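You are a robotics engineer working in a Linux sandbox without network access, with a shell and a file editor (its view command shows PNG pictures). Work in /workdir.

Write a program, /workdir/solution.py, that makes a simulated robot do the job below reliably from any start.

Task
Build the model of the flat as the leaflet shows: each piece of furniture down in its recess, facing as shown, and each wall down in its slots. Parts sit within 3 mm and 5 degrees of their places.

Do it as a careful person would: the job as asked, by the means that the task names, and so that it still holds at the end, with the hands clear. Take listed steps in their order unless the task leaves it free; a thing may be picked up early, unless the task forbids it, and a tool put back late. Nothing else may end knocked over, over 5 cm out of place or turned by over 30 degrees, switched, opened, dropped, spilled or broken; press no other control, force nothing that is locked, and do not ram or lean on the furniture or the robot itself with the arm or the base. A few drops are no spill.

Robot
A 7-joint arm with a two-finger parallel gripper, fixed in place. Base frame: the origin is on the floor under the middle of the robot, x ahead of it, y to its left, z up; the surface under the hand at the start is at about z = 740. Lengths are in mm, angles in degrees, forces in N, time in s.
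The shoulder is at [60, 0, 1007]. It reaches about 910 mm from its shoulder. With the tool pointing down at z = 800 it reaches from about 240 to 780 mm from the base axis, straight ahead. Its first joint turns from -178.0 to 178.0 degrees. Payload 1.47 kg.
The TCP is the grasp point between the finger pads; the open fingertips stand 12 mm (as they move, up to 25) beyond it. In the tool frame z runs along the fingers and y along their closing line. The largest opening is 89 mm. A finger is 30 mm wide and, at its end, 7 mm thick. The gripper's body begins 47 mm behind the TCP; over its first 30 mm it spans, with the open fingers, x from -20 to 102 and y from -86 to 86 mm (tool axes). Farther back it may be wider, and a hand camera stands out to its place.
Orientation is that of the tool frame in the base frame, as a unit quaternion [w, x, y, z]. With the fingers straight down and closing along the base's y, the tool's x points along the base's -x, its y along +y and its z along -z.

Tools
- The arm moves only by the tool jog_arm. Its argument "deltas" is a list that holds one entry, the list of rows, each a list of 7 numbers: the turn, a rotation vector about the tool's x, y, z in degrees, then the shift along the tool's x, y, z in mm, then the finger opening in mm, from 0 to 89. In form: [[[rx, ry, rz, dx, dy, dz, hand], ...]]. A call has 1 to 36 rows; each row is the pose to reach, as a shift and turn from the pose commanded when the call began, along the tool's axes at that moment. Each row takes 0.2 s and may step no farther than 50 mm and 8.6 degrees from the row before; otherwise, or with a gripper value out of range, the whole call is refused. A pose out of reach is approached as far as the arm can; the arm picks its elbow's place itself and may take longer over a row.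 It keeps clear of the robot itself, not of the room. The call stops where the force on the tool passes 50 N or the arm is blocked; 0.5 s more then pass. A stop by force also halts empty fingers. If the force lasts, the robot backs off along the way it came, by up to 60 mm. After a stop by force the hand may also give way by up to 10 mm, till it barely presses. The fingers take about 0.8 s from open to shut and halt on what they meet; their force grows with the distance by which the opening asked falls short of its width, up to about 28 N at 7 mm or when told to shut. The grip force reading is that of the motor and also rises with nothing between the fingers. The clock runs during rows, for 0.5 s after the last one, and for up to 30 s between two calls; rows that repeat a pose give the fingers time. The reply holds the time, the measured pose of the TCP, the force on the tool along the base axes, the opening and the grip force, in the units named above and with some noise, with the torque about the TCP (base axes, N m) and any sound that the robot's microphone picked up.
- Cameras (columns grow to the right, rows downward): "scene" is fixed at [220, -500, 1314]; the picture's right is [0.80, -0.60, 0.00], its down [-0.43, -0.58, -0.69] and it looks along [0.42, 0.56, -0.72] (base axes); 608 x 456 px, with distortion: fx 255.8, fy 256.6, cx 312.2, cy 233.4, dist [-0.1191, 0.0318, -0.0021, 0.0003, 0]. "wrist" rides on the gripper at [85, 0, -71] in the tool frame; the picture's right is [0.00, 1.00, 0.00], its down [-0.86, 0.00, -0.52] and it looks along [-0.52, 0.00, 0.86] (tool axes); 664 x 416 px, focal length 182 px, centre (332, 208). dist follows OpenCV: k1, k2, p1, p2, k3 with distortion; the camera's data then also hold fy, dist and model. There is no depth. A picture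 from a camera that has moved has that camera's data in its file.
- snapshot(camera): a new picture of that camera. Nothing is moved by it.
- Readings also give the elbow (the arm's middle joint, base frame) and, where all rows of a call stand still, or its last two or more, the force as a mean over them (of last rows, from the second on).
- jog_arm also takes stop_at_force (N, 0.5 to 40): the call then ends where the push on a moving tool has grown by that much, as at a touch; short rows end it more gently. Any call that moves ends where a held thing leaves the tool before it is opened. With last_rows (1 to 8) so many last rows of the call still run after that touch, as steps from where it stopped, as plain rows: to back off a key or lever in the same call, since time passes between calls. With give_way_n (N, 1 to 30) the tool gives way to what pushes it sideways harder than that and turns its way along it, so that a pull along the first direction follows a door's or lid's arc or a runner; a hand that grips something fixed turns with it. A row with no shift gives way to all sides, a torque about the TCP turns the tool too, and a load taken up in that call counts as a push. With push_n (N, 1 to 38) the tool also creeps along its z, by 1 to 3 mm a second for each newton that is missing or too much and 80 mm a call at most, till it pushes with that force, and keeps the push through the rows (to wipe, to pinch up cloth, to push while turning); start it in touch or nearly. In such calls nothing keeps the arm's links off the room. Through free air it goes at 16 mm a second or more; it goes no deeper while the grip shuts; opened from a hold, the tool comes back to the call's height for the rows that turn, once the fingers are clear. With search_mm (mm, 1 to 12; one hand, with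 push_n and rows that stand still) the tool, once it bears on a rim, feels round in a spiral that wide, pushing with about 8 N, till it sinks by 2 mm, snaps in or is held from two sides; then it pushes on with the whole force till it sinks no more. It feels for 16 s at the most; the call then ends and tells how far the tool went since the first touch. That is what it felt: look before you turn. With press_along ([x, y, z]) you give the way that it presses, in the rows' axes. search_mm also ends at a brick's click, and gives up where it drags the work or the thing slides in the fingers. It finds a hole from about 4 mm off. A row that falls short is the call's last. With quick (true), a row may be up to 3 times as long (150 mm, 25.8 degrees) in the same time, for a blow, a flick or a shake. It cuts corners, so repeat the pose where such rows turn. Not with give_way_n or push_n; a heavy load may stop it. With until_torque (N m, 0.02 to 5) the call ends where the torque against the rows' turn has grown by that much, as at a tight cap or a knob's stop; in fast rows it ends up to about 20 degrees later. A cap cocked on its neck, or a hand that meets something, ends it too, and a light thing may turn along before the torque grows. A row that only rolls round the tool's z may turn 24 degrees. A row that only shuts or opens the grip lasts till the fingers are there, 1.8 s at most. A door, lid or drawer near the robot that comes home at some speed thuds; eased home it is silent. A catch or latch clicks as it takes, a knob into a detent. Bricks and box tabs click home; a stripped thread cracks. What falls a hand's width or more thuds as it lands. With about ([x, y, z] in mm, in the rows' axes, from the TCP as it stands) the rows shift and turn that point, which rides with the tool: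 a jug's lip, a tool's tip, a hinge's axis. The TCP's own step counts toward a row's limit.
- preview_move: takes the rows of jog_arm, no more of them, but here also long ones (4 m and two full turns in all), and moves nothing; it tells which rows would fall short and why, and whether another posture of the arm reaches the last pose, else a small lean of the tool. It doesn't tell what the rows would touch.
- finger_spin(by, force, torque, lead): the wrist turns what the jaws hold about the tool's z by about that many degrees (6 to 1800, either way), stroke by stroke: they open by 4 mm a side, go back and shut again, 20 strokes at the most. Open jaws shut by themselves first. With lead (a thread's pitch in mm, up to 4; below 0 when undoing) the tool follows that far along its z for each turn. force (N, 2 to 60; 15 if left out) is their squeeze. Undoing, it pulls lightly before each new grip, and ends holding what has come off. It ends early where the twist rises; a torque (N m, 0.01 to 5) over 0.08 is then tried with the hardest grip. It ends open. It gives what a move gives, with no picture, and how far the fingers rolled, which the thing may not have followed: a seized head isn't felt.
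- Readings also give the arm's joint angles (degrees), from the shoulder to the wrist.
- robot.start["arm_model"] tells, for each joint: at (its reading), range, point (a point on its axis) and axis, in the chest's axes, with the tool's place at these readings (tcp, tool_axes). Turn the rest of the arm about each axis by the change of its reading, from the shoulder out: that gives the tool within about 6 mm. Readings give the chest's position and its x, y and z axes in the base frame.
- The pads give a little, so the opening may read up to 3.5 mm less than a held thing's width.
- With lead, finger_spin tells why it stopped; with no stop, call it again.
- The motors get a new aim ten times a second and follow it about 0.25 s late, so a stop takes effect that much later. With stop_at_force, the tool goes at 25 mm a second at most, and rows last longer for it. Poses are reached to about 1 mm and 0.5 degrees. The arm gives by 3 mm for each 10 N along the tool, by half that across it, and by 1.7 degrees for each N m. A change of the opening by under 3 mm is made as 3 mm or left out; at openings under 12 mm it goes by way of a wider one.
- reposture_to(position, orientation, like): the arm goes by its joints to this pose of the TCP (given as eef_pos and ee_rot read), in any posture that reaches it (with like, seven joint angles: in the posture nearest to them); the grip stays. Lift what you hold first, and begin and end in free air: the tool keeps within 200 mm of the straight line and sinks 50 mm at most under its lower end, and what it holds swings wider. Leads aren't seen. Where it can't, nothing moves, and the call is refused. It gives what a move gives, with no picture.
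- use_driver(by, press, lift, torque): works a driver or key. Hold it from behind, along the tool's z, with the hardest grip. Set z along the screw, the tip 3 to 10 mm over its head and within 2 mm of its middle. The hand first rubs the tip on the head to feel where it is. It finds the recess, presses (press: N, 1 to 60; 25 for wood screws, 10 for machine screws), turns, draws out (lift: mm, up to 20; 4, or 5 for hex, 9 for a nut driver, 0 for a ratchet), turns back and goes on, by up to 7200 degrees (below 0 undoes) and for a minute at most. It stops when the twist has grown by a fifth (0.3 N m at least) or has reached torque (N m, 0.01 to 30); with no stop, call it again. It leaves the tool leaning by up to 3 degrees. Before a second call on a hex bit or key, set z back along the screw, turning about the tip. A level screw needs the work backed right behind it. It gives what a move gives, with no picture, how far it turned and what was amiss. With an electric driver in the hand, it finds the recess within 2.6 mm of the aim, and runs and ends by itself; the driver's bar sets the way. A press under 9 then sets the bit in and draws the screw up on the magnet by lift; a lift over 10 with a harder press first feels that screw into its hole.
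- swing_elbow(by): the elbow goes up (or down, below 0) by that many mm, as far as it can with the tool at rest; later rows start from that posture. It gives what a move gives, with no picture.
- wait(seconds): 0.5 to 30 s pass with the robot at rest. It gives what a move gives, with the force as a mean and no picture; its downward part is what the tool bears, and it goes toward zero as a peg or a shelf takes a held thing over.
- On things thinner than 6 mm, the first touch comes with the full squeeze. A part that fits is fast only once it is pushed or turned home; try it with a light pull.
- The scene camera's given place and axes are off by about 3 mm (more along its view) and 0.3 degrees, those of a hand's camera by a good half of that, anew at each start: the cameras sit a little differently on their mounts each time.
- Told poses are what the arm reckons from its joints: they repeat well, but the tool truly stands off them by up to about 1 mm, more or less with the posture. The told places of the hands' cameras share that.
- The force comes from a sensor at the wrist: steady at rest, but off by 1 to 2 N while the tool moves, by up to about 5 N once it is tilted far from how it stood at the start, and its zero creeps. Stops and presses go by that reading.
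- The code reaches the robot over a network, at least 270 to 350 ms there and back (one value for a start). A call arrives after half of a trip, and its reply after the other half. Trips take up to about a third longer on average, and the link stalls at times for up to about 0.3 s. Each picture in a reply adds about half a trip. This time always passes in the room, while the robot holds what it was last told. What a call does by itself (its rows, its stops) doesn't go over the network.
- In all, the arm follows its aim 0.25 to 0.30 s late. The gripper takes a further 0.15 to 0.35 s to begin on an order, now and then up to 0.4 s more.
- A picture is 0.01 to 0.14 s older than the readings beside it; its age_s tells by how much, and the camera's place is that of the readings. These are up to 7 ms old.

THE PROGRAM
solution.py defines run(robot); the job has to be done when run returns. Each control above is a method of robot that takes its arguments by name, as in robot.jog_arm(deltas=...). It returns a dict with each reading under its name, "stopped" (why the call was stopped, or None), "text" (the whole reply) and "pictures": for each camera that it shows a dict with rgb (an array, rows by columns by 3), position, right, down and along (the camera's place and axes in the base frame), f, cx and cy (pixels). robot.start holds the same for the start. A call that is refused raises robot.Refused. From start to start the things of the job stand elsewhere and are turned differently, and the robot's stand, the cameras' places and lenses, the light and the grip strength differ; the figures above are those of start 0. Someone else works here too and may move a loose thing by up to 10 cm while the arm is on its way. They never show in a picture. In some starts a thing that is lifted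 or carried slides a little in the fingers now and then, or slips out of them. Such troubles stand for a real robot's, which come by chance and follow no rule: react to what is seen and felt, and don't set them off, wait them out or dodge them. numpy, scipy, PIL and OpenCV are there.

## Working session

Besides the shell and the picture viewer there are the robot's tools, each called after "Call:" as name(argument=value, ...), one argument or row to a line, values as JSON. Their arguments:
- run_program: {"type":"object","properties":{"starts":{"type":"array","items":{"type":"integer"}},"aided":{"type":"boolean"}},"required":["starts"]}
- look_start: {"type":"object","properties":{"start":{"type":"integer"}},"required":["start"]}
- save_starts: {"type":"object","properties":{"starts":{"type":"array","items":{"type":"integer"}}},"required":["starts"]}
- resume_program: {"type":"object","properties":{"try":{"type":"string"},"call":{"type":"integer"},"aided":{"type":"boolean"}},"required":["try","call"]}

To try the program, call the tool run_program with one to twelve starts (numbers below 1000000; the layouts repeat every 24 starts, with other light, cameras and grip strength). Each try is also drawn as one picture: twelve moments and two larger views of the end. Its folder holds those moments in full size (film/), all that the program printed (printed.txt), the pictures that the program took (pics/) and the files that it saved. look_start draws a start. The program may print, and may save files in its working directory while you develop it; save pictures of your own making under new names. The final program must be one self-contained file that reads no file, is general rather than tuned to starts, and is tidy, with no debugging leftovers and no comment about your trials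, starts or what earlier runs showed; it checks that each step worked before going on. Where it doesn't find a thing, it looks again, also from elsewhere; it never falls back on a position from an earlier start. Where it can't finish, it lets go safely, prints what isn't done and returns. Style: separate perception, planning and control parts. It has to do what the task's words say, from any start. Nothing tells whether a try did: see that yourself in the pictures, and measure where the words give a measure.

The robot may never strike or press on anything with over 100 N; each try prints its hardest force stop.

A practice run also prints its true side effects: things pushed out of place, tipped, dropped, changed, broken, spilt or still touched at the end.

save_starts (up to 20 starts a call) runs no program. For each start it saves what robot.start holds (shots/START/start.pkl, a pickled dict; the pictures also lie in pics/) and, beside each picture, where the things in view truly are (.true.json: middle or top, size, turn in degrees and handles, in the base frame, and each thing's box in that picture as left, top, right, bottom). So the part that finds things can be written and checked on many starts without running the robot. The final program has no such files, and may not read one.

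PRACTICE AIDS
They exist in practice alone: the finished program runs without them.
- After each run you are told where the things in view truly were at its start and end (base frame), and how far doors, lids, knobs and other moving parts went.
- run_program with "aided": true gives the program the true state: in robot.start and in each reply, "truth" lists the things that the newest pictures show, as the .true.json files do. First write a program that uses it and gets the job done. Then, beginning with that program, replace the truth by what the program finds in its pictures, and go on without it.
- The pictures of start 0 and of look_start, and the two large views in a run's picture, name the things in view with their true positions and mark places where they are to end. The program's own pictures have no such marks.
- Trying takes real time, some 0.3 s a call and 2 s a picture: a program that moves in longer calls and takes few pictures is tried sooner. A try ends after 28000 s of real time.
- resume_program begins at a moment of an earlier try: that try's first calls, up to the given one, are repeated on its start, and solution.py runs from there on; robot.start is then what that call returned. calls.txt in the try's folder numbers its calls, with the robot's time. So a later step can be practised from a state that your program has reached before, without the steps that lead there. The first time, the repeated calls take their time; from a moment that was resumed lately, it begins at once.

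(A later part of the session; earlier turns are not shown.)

```bash
cd /workdir && cat src/d_scene.py src/d_spotting.py
```

```text
# ======================================================================================
# Perception: what is known of the table
# ======================================================================================

TABLE_AREA = (-630, 630, -215, 485)
WHOLE_TABLE = (-660, 660, -260, 480)
TABLE_TOP = -PLATE_SIZE[2]
ROOM = Boxes.spanning((*TABLE_AREA, TABLE_TOP - 40, TABLE_TOP), (-900, 900, 490, 600, -100, 900),
                      (690, 800, -900, 600, -100, 900))


@dataclass
class Scene:
    """Where things are. The table's frame is where the plate stood at first.

    A part is loose (with its pose), seated (with its pose on the plate), lost (with the pose
    in which it was last seen), in the hand, or not seen yet. Each wall has its place in the rack.
    """
    table: np.ndarray
    plate: np.ndarray
    leaflet: np.ndarray = None
    rack: np.ndarray = None
    loose: dict = field(default_factory=dict)
    seated: dict = field(default_factory=dict)
    lost: dict = field(default_factory=dict)
    racked: dict = field(default_factory=dict)
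    surveyed: bool = False

    def poses(self):
        return {**self.loose, **{part: self.plate @ seat for part, seat in self.seated.items()}}

    def note(self, part, pose):
        """The part lies loose in this pose."""
        self.forget(part)
        self.loose[part] = pose

    def lose(self, part, pose):
        self.forget(part)
        self.lost[part] = pose

    def forget(self, part):
        for known in (self.loose, self.seated, self.lost):
            known.pop(part, None)

    def on_table(self, part, pose):
        """Whether the part rests squarely on the table in this pose."""
        underside = carry(inverse(self.table) @ pose, part.shape.hull.corners())[:, 2].min()
        return abs(underside - TABLE_TOP) < 3 and np.abs(pose[2, :3]).max() > 0.999

    def in_rack(self):
        """The walls that stand in their rows, or did when they were last seen."""
        known = {**self.loose, **self.lost}
        return [part for part, place in self.racked.items()
                if part in known and abs((inverse(self.rack @ place) @ known[part])[1:3, 3]).max() < 4]

    def parts(self, *without):
        return sum((part.shape.blocks.at(pose) for part, pose in self.poses().items()
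                    if part not in without), Boxes())

    def stands(self):
        return sum((boxes.at(pose) for boxes, pose in [(LEAFLET_BULK, self.leaflet), (RACK.blocks, self.rack)]
                    if pose is not None), Boxes())

    def floors(self):
        return ROOM.at(self.table) + PLATE.hull.at(self.plate)

    def screens(self, *without):
        """What may hide a thing from a camera."""
        return self.parts(*without) + self.stands() + PLATE.hull.grown(-0.05).at(self.plate)

    def obstacles(self):
        lost = [part.shape.blocks.at(pose) for part, pose in self.lost.items()]
        return sum(lost, self.parts() + self.stands() + self.floors())

    def unsure(self):
        """Where things may stand that haven't been seen yet, or have been moved since."""
        if not self.surveyed:
            return (Boxes.spanning((*TABLE_AREA, TABLE_TOP, TABLE_TOP + 110)).at(self.table)
                    + LEAFLET_BULK.grown(15).at(self.leaflet))
        floor = self.table[2, 3] + TABLE_TOP
        return Boxes.spanning(*[np.c_[pose[:2, 3] - 110, pose[:2, 3] + 110].ravel().tolist()
                                + [floor, floor + part.shape.size[2] - 12]
                                for part, pose in {**self.loose, **self.lost}.items() if not part.is_wall])


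# ======================================================================================
# Perception: the parts, loose, held and seated
# ======================================================================================

UPRIGHT = (np.eye(4),)
ALL_WAYS = (np.eye(4), turn(x=90), turn(x=-90), turn(y=90), turn(y=-90), turn(x=180))


def examine_both_ways(shape, pose, views, screens, slack=RESTING):
    return max((examine(shape, spun(shape, pose, yaw), views, screens, slack) for yaw in (0, 180)),
               key=lambda sighting: sighting.score)


def candidates(parts, views, scene, area, ways, on_plate):
    """Sightings of the parts on the table or on the plate, each with its part."""
    screens = scene.screens()
    if on_plate:
        frame, floor, slack = scene.plate, 0, PROPPED
        area = np.repeat(PLATE_SIZE[:2], 2) * [-0.5, 0.5, -0.5, 0.5]
    else:
        frame, floor, slack = scene.table, TABLE_TOP, RESTING
    ground = Ground(views, frame, area, screens)
    return [(examine_both_ways(part.shape, pose, views, screens, slack), part)
            for part, way in itertools.product(parts, ways) if not (part.handles and way[2, 2] < -0.5)
            for pose in search(part.shape, resting(part.shape, way), ground, floor, screens, 4)]


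def spot(parts, views, scene, area, ways=UPRIGHT, on_plate=(False,), least=0.55):
    """Adds to the scene those of the parts that the views show in an area, the surest first."""
    while views:
        missing = [part for part in parts if part not in scene.poses()]
        found = [pair for where in on_plate for pair in candidates(missing, views, scene, area, ways, where)]
        log("   spot", [(p.name[-6:], round(s.edges, 2), round(s.colours, 2), round(s.pixels)) for s, p in sorted(found, key=lambda q: -q[0].score)[:6]])
        found = sorted([pair for pair in found if pair[0].score > least and pair[0].pixels > 120],
                       key=lambda pair: -pair[0].score)
        known = len(scene.loose)
        for sighting, part in found:
            if (part not in scene.loose and sighting.score > found[0][0].score - 0.12
                    and part.shape.hull.at(sighting.pose).gap(scene.parts(), 1) > -2):
                scene.note(part, sighting.pose)
        if len(scene.loose) == known:
            return


def has_gone(part, scene, view):
    """Whether the view shows the part's place, and shows it without the part."""
    pose, screens = scene.loose[part], scene.screens(part)
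    match, pixels = colour_match(part.shape, pose, [view], screens)
    return pixels > 250 and match < 0.35 and examine(part.shape, pose, [view], screens, windows=(3, 1.5)).edges < 0.6


def examine_rack(pose, rows, views, scene):
    """How well the rack's own block is seen in this pose, with walls in these of its rows."""
    screens = scene.parts(*scene.in_rack()) + PLATE.hull.at(scene.plate) + boards(rows).grown([6, 6, 0]).at(pose)
    return examine(RACK, pose, views, screens, STANDING)


def boards(rows):
    return Boxes.spanning(*[(-length / 2, length / 2, y - 3, y + 3, 0, 100) for length, y in rows])


def find_rack(views, scene, area, rows):
    """The pose of the rack, from the tops of the walls in those of its rows that are full."""
    tops = Shape([("slate", -length / 2, length / 2, y - 3, y + 3, 99, 100) for length, y in rows], step=3.0)
    screens = scene.parts(*scene.in_rack()) + PLATE.hull.at(scene.plate)
    ground = Ground(views, scene.table, area, screens)
    poses = [examine(tops, pose, views, screens, STANDING, (6, 4, 3)).pose
             for pose in search(tops, np.eye(4), ground, TABLE_TOP + RACK_LIFT, screens, 3)]
    sightings = [examine(tops, slide_to_ends(rows, pose, views, screens), views, screens, STANDING) for pose in poses]
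    log("  rack", [(round(s.score, 2), round(examine_rack(s.pose, rows, views, scene).score, 2)) for s in sightings])
    return max(sightings, key=lambda seen: seen.score + examine_rack(seen.pose, rows, views, scene).score, default=None)


def slide_to_ends(rows, pose, views, screens, reach=40):
    """Shifts walls, each (length, y), lengthwise till their dark tops end as in the pictures."""
    offsets, evidence = np.arange(-reach, reach + 1), 0
    for length, y in rows:
        xs = np.arange(-length / 2 - reach, length / 2 + reach) + 0.5
        points = carry(pose, np.c_[xs, 0 * xs + y, 0 * xs + 100.1])
        dark, weight = 0 * xs, 1e-3
        for view in views:
            tones = read_pixels(view.tones, view.project(points))
            sharp = view.sees(points, screens) * (200 / np.linalg.norm(points - view.eye, axis=1)) ** 4
            dark += sharp * (likeness(tones, "slate") - 0.55)
            weight += sharp
        evidence += np.convolve(dark / weight, np.ones(int(length)), "valid")
    return pose @ shift(x=offsets[np.argmax(evidence - 0.02 * np.abs(offsets))])


def slide_along(shape, pose, views, screens, reach=30):
    """Shifts a single wall lengthwise to where the views bear it out best."""
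    return max((pose @ shift(x=offset) for offset in sorted(range(-reach, reach + 1), key=abs)),
               key=lambda trial: tally(shape, trial, views, screens))


def examine_row(shape, place, views, screens):
    """A sighting of a wall in its row of the rack, where it may lean and may have shifted."""
    sightings = []
    for angle in (0, 3, -3, 6, -6):
        pose = place @ shift(z=RACK_DEPTH / 2) @ turn(x=angle) @ shift(z=-RACK_DEPTH / 2)
        pose = examine(shape, pose, views, screens, (0.01, 0.01, 1, 0.01, 1, 0.01)).pose
        sightings.append(examine(shape, slide_along(shape, pose, views, screens), views, screens, STANDING))
    return max(sightings, key=lambda sighting: sighting.score)


def openings_match(part, pose, views, screens):
    """How well a wall's doors and windows are where the pictures show them."""
    x, z = np.meshgrid(spread(part.shape.low[0] + 3, part.shape.high[0] - 3, 3), spread(30, 86, 4))
    points = np.c_[x.ravel(), 0 * x.ravel(), z.ravel()]
    colours, total, weight = part.shape.colour_at(points), 0.0, 1e-6
    for view in views:
        eye = carry(inverse(pose), view.eye)
        face = carry(pose, points + [0, 3 * np.sign(eye[1]), 0])
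        seen = view.sees(face, screens)
        if seen.any():
            tones = read_pixels(view.tones, view.project(face[seen]))
            white, pane = likeness(tones, "white", True), likeness(tones, "pane", True)
            area = abs(eye[1]) / np.linalg.norm(eye - points[seen], axis=1) ** 3 * 1e5
            total += area @ np.select([colours[seen] == "pane", colours[seen] == ""],
                                      [pane - white, 1 - pane - 2 * white], 0)
            weight += area.sum()
    return total / weight


def sort_walls(walls, rack, rows, views):
    """Which of the walls stands in which row of the rack, and which way round."""
    matches, poses = np.full((len(rows), len(walls)), -9.0), {}
    for (i, (length, y)), (j, part) in itertools.product(enumerate(rows), enumerate(walls)):
        if part.shape.size[0] == length:
            others = boards(rows[:i] + rows[i + 1:]).at(rack)
            ways = [rack @ shift(y=y) @ turn(z=yaw) for yaw in (0, 180)]
            matches[i, j], poses[i, j] = max(((openings_match(part, pose, views, others), pose) for pose in ways),
                                             key=lambda option: option[0])
    return {walls[j]: inverse(rack) @ poses[i, j] for i, j in zip(*linear_sum_assignment(-matches))}


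def handles_show(part, pose, view, screens):
    """How clearly handles stand out on the long face that is turned to the camera, and at
    what height. None where that face isn't seen well."""
    across, height = np.array(part.handles)[:, 0], part.handles[0][1]
    (end, front, top), eye = part.shape.high, carry(inverse(pose), view.eye)
    lowest = min(z for z in (height, top - height) if z > 20) - 4
    xs, zs = spread(2 - end, end - 2, 0.7), np.arange(lowest - 20, height + 4.1, 0.5)
    x, z = np.meshgrid(xs, zs)
    points = carry(pose, np.stack([x, np.full_like(x, np.sign(eye[1]) * (front + 0.7)), z], -1))
    if (abs(eye[1]) - front < 0.3 * np.linalg.norm(eye - height * UP)
            or not view.sees(points[::4, ::4].reshape(-1, 3), screens).all()):
        return None
    face, offsets = read_pixels(np.float32(view.rgb), view.project(points)), np.abs(xs[:, None] - across).min(1)
    contrast = ndimage.uniform_filter1d(face[:, offsets < 4].mean(1) - face[:, offsets > 6].mean(1), 5, axis=0)
    plain = zs < lowest - 4
    size = np.linalg.norm(contrast - np.median(contrast[plain], axis=0), axis=1)
    best = np.argmax(size * (zs > lowest))
    return size[best] / (1 + size[plain].mean()), zs[best]


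def locate_plate(views, scene, held):
    """The plate's exact pose in these views, or None where it isn't about where it was."""
    screens = (scene.parts() + held).grown(1.5) + scene.stands()
    best = Fit(scene.plate)
    for x, y in [(0, 0), (3, 0), (-3, 0), (0, 3), (0, -3), (5, 5), (-5, 5), (5, -5), (-5, -5)]:
        fit = fit_pose(PLATE, scene.plate @ shift(x, y), views, [0.4, 0.4, 1, 3, 3, 1], screens, (4, 3, 2, 1.5))
        if fit.share > best.share + 0.05:
            best = fit
        if best.share > 0.85 or fit.count < 40:
            break
    log("  plate", untwist(inverse(scene.plate) @ best.pose), best.count, best.share)
    if best.count < 40:
        return scene.plate if best.share > 0.5 or best.count < 15 else None
    return best.pose if best.share > 0.6 else None


def gripped_pose(part, pose, views, screens):
    """The pose of a part that has just been gripped. The views from the way down tell its
    height, and the last one how the pads have shifted it."""
    if part.is_wall:
        return examine(part.shape, pose, views[-1:], screens, (0.01, 0.01, 2, 0.01, 2, 0.01), (3, 2, 1.5)).pose
    pose = examine(part.shape, pose, views, screens, (0.01, 0.01, 1, 2, 2, 1), (3, 2, 1.5)).pose
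    return examine(part.shape, pose, views[-1:], screens, (0.01, 0.01, 2, 2, 2, 0.01), (3, 2, 1.5)).pose


def turned_pose(part, guesses, view, screens):
    """The pose in the hand of a part that was gripped askew, and may have turned in the fingers."""
    sightings = [examine(part.shape, view.tool @ guess, [view], screens, PROPPED) for guess in guesses]
    log("  turned", [(round(s.edges, 2), untwist(inverse(view.tool @ g) @ s.pose)) for s, g in zip(sightings, guesses)])
    return inverse(view.tool) @ max(sightings, key=lambda sighting: sighting.score).pose


# The ways in which a part may slide between the pads, the plainest first: how far it may turn
# and shift in the tool's frame, and from which steps (x, z, turn) to start looking.
SLIDES = [
    ((0.05, 0.05, 0.1, 0.05, 0.2, 6), [(0, z, 0) for z in (0, 3, 6, 10, 15)]),
    ((0.05, 0.05, 0.1, 4, 0.2, 0.05), [(0, 0, 0)]),
    ((0.05, 4, 0.1, 4, 0.2, 6), list(itertools.product((0, -4, 4), (0, 6), (0, -7, 7, -15, 15)))),
]


class Hold:
    """A part in the hand: its pose in the tool's frame, kept up to date from the wrist camera."""

    def __init__(self, part, pose, opening, view, screens):
        self.part, self.pose, self.opening = part, pose, opening
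        self.outline = as_seen(part.shape, view.tool @ pose, view, screens)
        log("  hold ref", len(self.outline.edge_points))

    def update(self, view, screens):
        """Follows a slide between the pads. Tells whether the part's pose in them is still known."""
        if len(self.outline.edge_points) < 15:
            return True
        pose = self._unmoved(view, screens) if self.part.is_wall else self._followed(view, screens)
        if pose is not None:
            fit = fit_pose(self.outline, pose, [view], (0.03, 0.01, 0.3, 0.01, 0.5, 0.01), screens, (2, 1.5), view.tool)
            self.pose = inverse(view.tool) @ fit.pose
        return pose is not None

    def _unmoved(self, view, screens):
        """A wall is seen edge on: a slide shows, but not which way it went."""
        pose = view.tool @ self.pose
        fit = fit_pose(self.outline, pose, [view], (0.3, 0.01, 0.3, 0.05, 0.5, 8), screens, (3, 2, 1.5), view.tool)
        drop = (fit.pose - pose)[:3, 3] @ view.tool[:3, 2]
        log("  wall hold", drop, fit.share)
        return pose if abs(drop) < 0.8 and fit.share > 0.7 else None

    def _followed(self, view, screens):
        outline, count = self.outline, len(self.outline.edge_points)
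        best = (tally(outline, view.tool @ self.pose, [view], screens), view.tool @ self.pose)
        for slack, steps in SLIDES:
            starts = [view.tool @ shift(x, 0, z) @ turn(y=angle) @ self.pose for x, z, angle in steps]
            poses = [fit_pose(outline, start, [view], slack, screens, frame=view.tool).pose for start in starts]
            other = max(((tally(outline, pose, [view], screens), pose) for pose in poses), key=lambda pair: pair[0])
            if other[0] > best[0] + 7 + 0.05 * count:
                log("  SLID", untwist(inverse(view.tool) @ other[1] @ inverse(self.pose))[[1, 3, 5]], best[0], other[0])
                best = other
        log("  hold", best[0], "of", count)
        return best[1] if best[0] > 0.1 * count else None


def examine_seat(part, seat, views, scene):
    """A sighting of a part about its seat, and whether it is down in it."""
    shape, screens = part.shape, scene.screens(part)
    down = examine(shape, seat, views, screens, (1 if part.is_wall else 0.01, 0.01, 2, 2, 2, 0.01))
    tilts = [(0, 0), (0, 2), (0, -2)] if part.is_wall else [(0, 0), (10, 0), (-10, 0), (0, 4), (0, -4)]
    up = max((examine(shape, raised(seat, part.depth / (2 if any(tilt) else 1)) @ turn(*tilt), views, screens, PROPPED)
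              for tilt in tilts), key=lambda sighting: sighting.edges)
    rise = carry(inverse(seat) @ up.pose, shape.hull.corners()[::2])[:, 2].max()
    offset = np.linalg.norm(carry(down.pose - seat, shape.hull.centres[0]))
    log("  seated", round(offset, 1), down.edges, down.colours, round(down.pixels), "up", round(rise, 1), up.edges)
    if up.edges > down.edges + 0.1 and rise > 3:
        return up, False
    return down, offset < 3.5 and (down.edges > 0.55 or down.score > 0.43)
```

```bash
cd /workdir && cat src/e_planning.py src/f_control.py
```

```text
# ======================================================================================
# Planning: reach and routes
# ======================================================================================

SHOULDER = np.array([60.0, 0.0, 1007.0])
UPPER_ARM, FOREARM, HAND = np.array([52.5, 0, 293]), np.array([-77.5, 0, 342.5]), np.array([-76, 0, 247])


def tool_pose(position, bearing, tilt=0.0):
    """The hand pointing down with its camera toward `bearing`, then tilted so that the
    fingers point that way too."""
    return shift(*position) @ turn(z=bearing) @ turn(x=180) @ turn(y=tilt)


def tool_at(joints):
    a, b, c, d, e, f, g = joints
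    return (shift(*SHOULDER) @ turn(z=a) @ turn(y=b) @ turn(z=c) @ shift(*UPPER_ARM) @ turn(y=d)
            @ shift(*FOREARM) @ turn(z=e) @ turn(y=f) @ shift(*HAND) @ turn(z=g + 180))


def posture(tool, spare=6.0):
    """The joint angles for this pose with the elbow up, or None where it is out of reach."""
    upper, fore = np.linalg.norm(UPPER_ARM), np.linalg.norm(FOREARM)
    along = tool[:3, 2]
    flange = tool[:3, 3] - HAND[2] * along - SHOULDER
    forward = flange
    for _ in range(4):
        wrist = flange + HAND[0] * unit(forward - (forward @ along) * along)
        span, azimuth = np.linalg.norm(wrist), np.arctan2(wrist[1], wrist[0])
        at_shoulder, at_elbow = np.arccos(np.clip(
            [(upper ** 2 + span ** 2 - fore ** 2) / (2 * upper * span),
             (upper ** 2 + fore ** 2 - span ** 2) / (2 * upper * fore)], -1, 1))
        shoulder = np.arccos(wrist[2] / span) - at_shoulder - np.arcsin(UPPER_ARM[0] / upper)
        elbow = np.pi - at_elbow + np.arcsin(UPPER_ARM[0] / upper) - np.arcsin(FOREARM[0] / fore)
        forward = np.r_[np.sin(shoulder + elbow) * np.array([np.cos(azimuth), np.sin(azimuth)]),
                        np.cos(shoulder + elbow)]
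    azimuth, shoulder, elbow = np.degrees([azimuth, shoulder, elbow])
    hand = (turn(y=-shoulder - elbow) @ turn(z=-azimuth) @ tool)[:3, :3]
    swivel, bend, roll = np.degrees([np.arctan2(hand[1, 2], hand[0, 2]), np.arccos(np.clip(hand[2, 2], -1, 1)),
                                     np.arctan2(hand[2, 1], -hand[2, 0])])
    if span > upper + fore - spare or np.hypot(*wrist[:2]) < 90 or elbow > 172 or bend < 12 or abs(swivel) > 110:
        return None
    return np.array([azimuth, shoulder, 0.0, elbow, swivel, bend, wrap(roll + 180)])


def strain(joints):
    """A cost for postures near the arm's limits."""
    return max(0, abs(joints[6]) - 155) / 8 + max(0, 50 - joints[3]) / 15 + max(0, 25 - joints[5]) / 10


def line(start, goal, step=45.0, swing=8.0):
    """Poses from start to goal, straight and evenly spaced."""
    distance, angle = apart(start, goal)
    count = max(1, int(np.ceil(max(distance / step, angle / swing))))
    return [between(start, goal, (k + 1) / count) for k in range(count)]


def keeps_clear(poses, body, obstacles, margin):
    """Whether the body keeps the margin all the way, or near the ends what those allow."""
    first, last = (body.at(pose).gap(obstacles, margin) - 0.5 for pose in (poses[0], poses[-1]))
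    for pose in poses[1:-1]:
        need = min(margin, *(gap + 0.2 * sum(apart(pose, end)) * (margin > 10)
                             for gap, end in [(first, poses[0]), (last, poses[-1])]))
        if body.at(pose).gap(obstacles, margin + 1) < need:
            return False
    return True


def slide_is_clear(start, goal, body, obstacles):
    poses = [start] + line(start, goal, 12, 4)
    return (keeps_clear(poses, body, obstacles, 6)
            and all(posture(pose, 2) is not None for pose in poses[3::3]))


def swing_is_clear(first, last, body, obstacles):
    """The same for a move by the joints, from one posture to another."""
    count = int(np.abs(last - first) @ [3, 3, 1, 2, 1, 1, 1] / 10) + 3
    return keeps_clear([tool_at(joints) for joints in np.linspace(first, last, count)], body, obstacles, 22)


def perch(pose, height):
    """The pose lifted to a height, and drawn toward the arm as far as reach asks."""
    pose = raised(pose, max(0, height - pose[2, 3]))
    inward = unit((SHOULDER - pose[:3, 3]) * [1, 1, 0])
    for distance in range(0, 200, 20):
        drawn = shift(*(distance * inward)) @ pose
        if posture(drawn) is not None:
            return drawn
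    return None


def route(start, joints, goal, body, obstacles):
    """Legs from start to goal, each (straight, pose); the others go by the joints."""
    distance, angle = apart(start, goal)
    if distance < 130 and angle < 25 and slide_is_clear(start, goal, body, obstacles):
        return [(True, goal)]
    low = min(start[2, 3], goal[2, 3])
    for via_hub, height in itertools.product((False, True), low + np.array([0, 40, 80, 120, 160, 210, 270])):
        first, last = perch(start, height), perch(goal, height)
        if first is None or last is None:
            continue
        moved = [apart(a, b)[0] > 1 for a, b in [(start, first), (last, goal)]]
        stops = [posture(first) if moved[0] else joints, posture(last)]
        if via_hub:
            azimuth, roll = np.mean(stops, axis=0)[[0, 6]]
            stops.insert(1, np.array([azimuth, -22, 0, 125, 0, 77, roll]))
        if (all(swing_is_clear(a, b, body, obstacles) for a, b in zip(stops, stops[1:]))
                and slide_is_clear(start, first, body, obstacles) and slide_is_clear(last, goal, body, obstacles)):
            return ([(True, first)] * moved[0] + [(False, tool_at(stops[1]))] * via_hub + [(False, last)]
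                    + [(True, goal)] * moved[1])
    return None


# ======================================================================================
# Planning: places to look from
# ======================================================================================

def lookouts(points, distance, scene, wish, joints, *without):
    """Hand poses from which the points are seen, the best first.

    `wish` gives a cost for the direction from their middle to the camera.
    """
    point, options = points.mean(0), []
    for bearing, tilt, off, farther in itertools.product(
            range(0, 360, 15), range(-20, 51, 10), (19, 5), (1, 1.25, 1.6)):
        ahead = CAMERA[:3, 3] + distance * farther * turn(y=-off)[:3, 2]
        tool = tool_pose(point, bearing, tilt) @ shift(*-ahead)
        toward = unit(carry(tool, CAMERA[:3, 3]) - point)
        options.append((wish(toward) + 3 * (farther - 1) + abs(tilt) / 60 + (off < 19) / 4, tool))
    ranked = []
    for cost, tool in sorted(options, key=lambda option: option[0]):
        if len(ranked) > 150 or cost == np.inf:
            break
        angles = posture(tool, 10)
        if angles is not None:
            ranked.append((cost + strain(angles) + abs(angles[6] - joints[6]) / 400, tool))
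    obstacles, screens, hand = scene.obstacles() + scene.unsure(), scene.screens(*without), hand_boxes(WIDEST)
    for _, tool in sorted(ranked, key=lambda option: option[0]):
        if (hand.at(tool).gap(obstacles, 30) > 22
                and not screens.hide(points, carry(tool, CAMERA[:3, 3])).any()):
            yield tool


def from_above(toward):
    return 4 * (1 - toward[2])


def from_side(direction, slant):
    """The wish to look from this level direction, slanting by this much from the vertical."""
    best = np.sin(np.radians(slant)) * unit(direction) + np.cos(np.radians(slant)) * UP
    return lambda toward: 4 * np.linalg.norm(toward - best)


def either_side(direction, slant):
    near, far = from_side(direction, slant), from_side(-direction, slant)
    return lambda toward: min(near(toward), far(toward) + 0.5)


def squarely_from(direction):
    """The wish to see an upright face well, or not at all."""
    wish = from_side(direction, 50)
    return lambda toward: wish(toward) if toward @ direction > 0.42 else np.inf


# ======================================================================================
# Planning: grasps and goals
# ======================================================================================

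@dataclass
class Move:
    """How to take a part and where to put it.

    `grip` is the tool's pose in the part's frame. A far part is taken with the hand askew, in
    the pose `approach`, and turns into the grip as the fingers shut.
    """
    part: Part
    grip: np.ndarray
    approach: np.ndarray
    width: float
    cost: float
    opening: float = WIDEST
    goal: np.ndarray = None
    seat: np.ndarray = None

    @property
    def skew(self):
        return apart(self.grip, self.approach)[1]


GRIP_LIMIT = 82.0
# A lean of the hand is a tilt about the closing line, a roll across it and a turn about the vertical.
UPRIGHT_LEANS = [(tilt, 0, 0) for tilt in (0, 10, -10, 20, -20)]
STEEP_LEANS = [(tilt, 0, 0) for tilt in (0, 15, -15, -25, 30, 40, 50, 65)]
FAR_LEANS = list(itertools.product((0, 20, 35, 50), (0, -8, 8, -15, 15), (0, -25, 25)))


def upright_frame(shape, pose):
    """A level frame under the part, along its own axes, and its size in that frame."""
    axes = pose[:3, :3]
    level_axis = axes[:, np.argsort(np.abs(axes[2]) > 0.7, kind="stable")[0]]
    frame = turn(z=np.degrees(np.arctan2(level_axis[1], level_axis[0])))
    corners = carry(inverse(frame) @ pose, shape.hull.corners())
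    low, high = corners.min(0), corners.max(0)
    return frame @ shift(*(low + high)[:2] / 2, low[2]), high - low


def squared(in_hand, part):
    """A part's pose in the hand, once the pads have set its faces square to themselves."""
    across = in_hand[1, :3]
    across = across * [1, 1, 0] if part.is_round and abs(across[2]) < 0.7 else np.eye(3)[np.abs(across).argmax()] * across
    correction = turn(*np.degrees(np.cross(in_hand[:3, :3] @ unit(across), [0, 1, 0])))
    pivot = np.array([0, 0, 10.0])
    return shift(*pivot) @ correction @ shift(*-pivot) @ in_hand


PAD = np.array(list(itertools.product(spread(-15, 15, 3), [0], spread(-33, 0, 3))))


def pad_contact(shape, grip, width):
    """The area on which both pads bear, and its middle in the part's frame."""
    pads = [carry(grip, PAD + [0, side * (width / 2 - 0.6), tip_reach(width)]) for side in (-1, 1)]
    both = (shape.colour_at(pads[0]) != "") & (shape.colour_at(pads[1]) != "")
    return 9.0 * both.sum(), np.mean(pads, axis=0)[both].mean(0) if both.any() else np.zeros(3)


def grips(part, pose, leans, sunk):
    """The ways to take a part, the cheapest first. The fingertips stay `sunk` above its underside."""
    shape, found = part.shape, []
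    frame, size = (pose, shape.size) if part.is_wall else upright_frame(shape, pose)
    bearings = range(0, 360, 30 if part.is_round and abs(pose[2, 2]) > 0.9 else 90)
    for bearing, (tilt, roll, yaw) in itertools.product(bearings, leans):
        base = inverse(pose) @ frame @ turn(z=bearing)
        length = size[0] if bearing % 180 == 0 else size[1]
        width = shape.size[np.abs(base[:3, 1]).argmax()]
        if width > GRIP_LIMIT:
            continue
        lowest = sunk + 3 + np.abs(np.sin(np.radians([tilt, roll]))) @ [15, width / 2 + 16]
        heights = {max(lowest, size[2] - depth) for depth in ((30, 20) if part.is_wall else (45, 32, 18))}
        reach = max(0, length / 2 - (30 if part.is_wall else 12))
        balance = carry(inverse(base), shape.weight_point)[0] if part.is_wall else 0
        offsets = [balance] + [side * offset for offset in (12, 24, 40, 60, 80, 100) for side in (-1, 1) if offset <= reach]
        for height, offset in itertools.product(heights, offsets):
            upright = base @ tool_pose((offset, 0, height), 0, tilt) @ shift(z=-tip_reach(width))
            grip = inverse(squared(inverse(upright), part))
            grip = grip @ shift(y=carry(inverse(grip), shape.hull.centres[0])[1])
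            area, middle = pad_contact(shape, grip, width)
            if area < 170 or hand_boxes(width + 3).at(grip).gap(shape.blocks, 2) < 0.5:
                continue
            cost = (abs(tilt) / 12 + abs(roll) / 4 + abs(yaw) / 10 + 250 / area + 2.5 * (width > length + 1)
                    + np.linalg.norm(((middle - shape.weight_point) @ base[:3, :3])[:2]) / 15)
            pads = base @ shift(*carry(inverse(base), middle))
            approach = pads @ turn(z=yaw) @ turn(x=roll) @ inverse(pads) @ (upright if roll or yaw else grip)
            found.append(Move(part, grip, approach, width, cost))
    return sorted(found, key=lambda move: move.cost)


def hover_height(part, pose, tool, opening):
    """How far to raise the tool for its fingers to pass over the part."""
    top = carry(pose, part.shape.hull.corners())[:, 2].max()
    return top + 10 - finger_boxes(opening).at(tool).corners()[:, 2].min()


def first_look(move, pose, rise, height):
    """Where the hand looks at a part from before it comes down. A wall's end has to show."""
    tool = raised(pose @ move.approach, rise)
    if move.part.is_wall:
        tool, end = raised(tool, max(15, height - tool[2, 3])), move.part.shape.high[0]
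        along = pose[:3, 0] * np.sign(pose[:3, 0] @ tool[:3, 0])
        camera = (carry(tool, CAMERA[:3, 3]) - pose[:3, 3]) @ along
        places = [shift(*along * way) @ tool for way in (max(0, end + 10 - camera), 30 - end - camera)]
        tool = next((place for place in places if posture(place) is not None), tool)
    return perch(tool, height)


def approach_cost(tool, rise, openings, obstacles, least):
    """The cost of coming straight down to this pose, and the best of the openings for it."""
    angles = posture(tool)
    if angles is None or posture(raised(tool, rise)) is None:
        return np.inf, None
    best = (np.inf, None)
    for rank, opening in enumerate(openings):
        hand = hand_boxes(opening)
        gap = min(hand.at(raised(tool, up)).gap(obstacles, 8) for up in np.arange(0, rise + 10, 20))
        if gap >= least:
            best = min(best, (strain(angles) + 0.3 * rank + (8 - gap) / 4, opening))
        if gap >= 8:
            break
    return best


def plan_move(part, scene, goals, leans, sunk=0.0, without=()):
    """The cheapest way to take a loose part to one of the goals, each (cost, pose)."""
    pose, best = scene.loose[part], None
    things, floors = scene.parts(part, *without) + scene.stands().grown(4), scene.floors()
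    for move in grips(part, pose, leans, sunk):
        limit = np.inf if best is None else best.cost
        if move.cost >= limit:
            break
        tool, closed = pose @ move.approach, hand_boxes(move.width)
        openings = sorted({min(WIDEST, move.width + 0.8 * move.skew + more) for more in (18, 12, 8)}, reverse=True)
        if posture(tool) is None or closed.at(tool).gap(floors, 3) < 2:
            continue
        if move.skew > 1 and (hand_boxes(openings[0]).at(tool).gap(floors, 3) < 2 or openings[-1] == WIDEST
                              or part.shape.hull.at(tool @ inverse(move.grip)).gap(things, 5) < 4):
            continue
        rise = 115 if part.is_wall else hover_height(part, pose, tool, move.width)
        cost, opening = approach_cost(tool, rise, openings, things + floors.grown([0, 0, -6]), 2)
        for goal_cost, goal in goals:
            if move.cost + cost + goal_cost >= limit:
                break
            if (goal @ move.grip)[2, 2] > -0.4 or closed.at(goal @ move.grip).gap(floors, 3) < 2:
                continue
            last, _ = approach_cost(goal @ move.grip, 115 if part.is_wall else 45,
                                    [min(WIDEST, move.width + 7)], things, 1.5)
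            if move.cost + cost + goal_cost + last < limit:
                limit = move.cost + cost + goal_cost + last
                best = replace(move, cost=limit, opening=opening, goal=goal)
    return best


def plan_install(part, scene, without=()):
    goals = [(0.0, scene.plate @ seat) for seat in part.seats()]
    move = plan_move(part, scene, goals, UPRIGHT_LEANS, part.depth, without)
    return move and replace(move, seat=inverse(scene.plate) @ move.goal)


def way_in(part, seat, scene):
    """How far to the side a part comes down to keep off its neighbours, and from what height."""
    others = scene.parts(part).at(inverse(scene.plate))
    body = part.shape.hull.at(raised(seat, part.depth + 3))
    side = min(itertools.product((0, -2, 2, -4, 4), repeat=2),
               key=lambda xy: 0.1 * np.hypot(*xy) - body.at(shift(*xy)).gap(others, 5))
    height = next(up for up in range(30, 300, 10) if body.at(shift(*side, up)).gap(others, 30) > 22)
    return np.array(side, float), height


def free_spots(things, scene, near, count=8):
    """Places on the table with room round them, within easy reach and near a pose; each with a cost."""
    probe, spots = Boxes.spanning((-1, 1, -1, 1, 0, 150)), []
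    x0, x1, y0, y1 = np.add(TABLE_AREA, [50, -50, 50, -50])
    for x, y in itertools.product(spread(x0, x1, 25), spread(y0, y1, 25)):
        spot = scene.table @ shift(x, y, TABLE_TOP)
        reach = np.hypot(*(spot[:3, 3] - SHOULDER)[:2])
        room = probe.at(spot).gap(things, 90) if 300 < reach < 710 else 0
        if room > 28:
            cost = apart(spot, near)[0] / 200 + max(0, reach - 560) / 40 + max(0, y0 + 50 - y) / 25
            spots.append((cost + (90 - room) / 15, cost, spot))
    chosen = []
    for _, cost, spot in sorted(spots, key=lambda option: option[0]):
        if len(chosen) < count and all(apart(spot, other)[0] > 60 for _, other in chosen):
            chosen.append((cost, spot))
    return chosen


def free_poses(part, scene, rests):
    """Poses on the table in which the part rests clear of everything, each with a cost."""
    things, poses = scene.screens(part), []
    for (cost, spot), yaw, rest in itertools.product(
            free_spots(things, scene, scene.loose[part]), range(0, 360, 30), rests):
        pose = spot @ turn(z=yaw) @ rest
        room = part.shape.hull.at(pose).gap(things, 50)
        if room > 12 and carry(inverse(scene.table) @ pose, part.shape.hull.corners())[:, 1].min() > TABLE_AREA[2] + 15:
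            poses.append((cost + (50 - room) / 12, pose))
    return sorted(poses, key=lambda option: option[0])


def turns_left(shape, pose):
    """How many quarter turns in the hand it takes to stand the shape upright."""
    axis = np.abs(pose[2, :3]).argmax()
    if axis == 2:
        return 0 if pose[2, 2] > 0 else 2
    return 1 if shape.size[1 - axis] <= GRIP_LIMIT else 2


def plan_set_aside(part, scene, without=()):
    """A move to a free place on the table. A part that has fallen over gets nearer to upright."""
    wanted = max(0, turns_left(part.shape, scene.loose[part]) - 1)
    rests = [resting(part.shape, way) for way in ALL_WAYS if turns_left(part.shape, way) == wanted]
    if part.is_round:
        rests = [rest @ turn(z=yaw) for rest in rests for yaw in range(0, 360, 90)]
    goals = free_poses(part, scene, rests)
    return (plan_move(part, scene, goals, STEEP_LEANS, without=without)
            or plan_move(part, scene, goals, FAR_LEANS, without=without))


def plan_next(part, scene, ready):
    """The next move toward seating a part: to its seat if it is `ready`, else to a better place,
    else a move that takes a neighbour out of the way."""
    def own_move(without=()):
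        move = plan_install(part, scene, without) if ready else None
        return move or (None if part.is_wall else plan_set_aside(part, scene, without))

    move = own_move()
    neighbours = sorted((other for other in scene.loose if other is not part and not other.is_wall),
                        key=lambda other: apart(scene.loose[other], scene.loose[part])[0])
    for count in range(1, min(4, len(neighbours)) + 1):
        if move is None and own_move(neighbours[:count]):
            move = next(filter(None, (plan_set_aside(other, scene) for other in neighbours[count - 1::-1])), None)
    return move


# ======================================================================================
# Control
# ======================================================================================

class Trouble(Exception):
    """A step didn't work."""


class Arm:
    """The arm's controls, in terms of poses in the base frame."""

    def __init__(self, robot):
        self.robot = robot
        self.mount, self.offsets, self.settled = np.eye(4), [], True
        self._note(robot.start)
        self.aim, self.ask = self.pose, self.opening

    def _note(self, reply):
        w, x, y, z = reply["ee_rot"]
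        self.pose = shift(*reply["eef_pos"])
        self.pose[:3, :3] = Rotation.from_quat([x, y, z, w]).as_matrix()
        self.opening, self.joints = reply["opening"], np.array(reply["joint angles"], float)
        self.force = np.array(reply.get("mean force", reply["force"]), float)
        self.stopped, self.text = reply["stopped"], reply["text"]
        log("    stop:", self.stopped[:110], self.force) if self.stopped else None
        if self.stopped and "left the tool" in self.stopped:
            self.aim = self.pose
            raise Trouble("the part slipped out of the fingers")

    def _aim_after_stop(self, path):
        """A touch leaves the aim on the path, as far along as the tool got."""
        if "row's line" not in self.text:
            return self.pose
        fine = [pose for a, b in zip(path, path[1:]) for pose in [a] + line(a, b, 0.1, 0.1)]
        return min(fine, key=lambda pose: np.linalg.norm((pose - self.pose)[:3, 3]))

    def follow(self, poses, **guards):
        """Runs through closely spaced poses. Tells whether it got to the last one."""
        self.settled = True
        for first in range(0, len(poses), 18):
            path = poses[first:first + 18]
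            rows = [[*map(float, untwist(inverse(self.aim) @ pose)), float(self.ask)] for pose in path]
            self._note(self.robot.jog_arm(deltas=[rows], **guards))
            if self.stopped:
                self.aim = self._aim_after_stop([self.aim] + path)
                return False
            self.aim = path[-1]
        return True

    def go(self, goal, step=30.0, **guards):
        return self.follow(line(self.aim, goal, step, 6.0) + [goal], **guards)

    def lower(self, goal, step=5.0, force=4):
        """Goes gently, and stops at a touch."""
        return self.go(goal, step, stop_at_force=force)

    def rest(self, rows=2):
        return self.follow([self.aim] * rows)

    def set_opening(self, opening):
        opening = float(np.clip(opening, 0, WIDEST))
        if opening != self.ask or abs(opening - self.opening) > 3:
            self.ask = opening
            self.rest(3)

    def reposture(self, goal):
        """Goes to the pose by the joints, elbow up."""
        x, y, z, w = map(float, Rotation.from_matrix(goal[:3, :3]).as_quat())
        self.settled = False
        try:
            self._note(self.robot.reposture_to(
                position=[float(v) for v in goal[:3, 3]], orientation=[w, x, y, z],
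                like=[float(angle) for angle in posture(goal, -50)]))
        except self.robot.Refused:
            return self._swing(goal)
        self.aim = self.pose if self.stopped else goal
        return not self.stopped

    def _swing(self, goal):
        """Takes the way that the joints would take, in short straight steps."""
        log("  swing by rows")
        stops = [self.aim, *map(tool_at, np.linspace(self.joints, posture(goal, -50), 12)[1:-1]), goal]
        return self.follow([pose for a, b in zip(stops, stops[1:]) for pose in line(a, b, 30, 6)] + [goal])

    def look(self, camera="wrist"):
        if not self.settled:
            self.rest(1)
        picture = self.robot.snapshot(camera=camera)["pictures"][camera]
        if camera == "scene":
            return View(picture)
        return self._wrist_view(picture)

    def _wrist_view(self, picture):
        """The camera's told place is tied to the hand's, so that both tell of the same room."""
        self.offsets.append(np.array(picture["position"]) - carry(self.pose, CAMERA[:3, 3]))
        view = View(dict(picture, position=picture["position"] - np.median(self.offsets, axis=0)))
        view.put_on_hand(self.opening, self.mount)
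        return view
```

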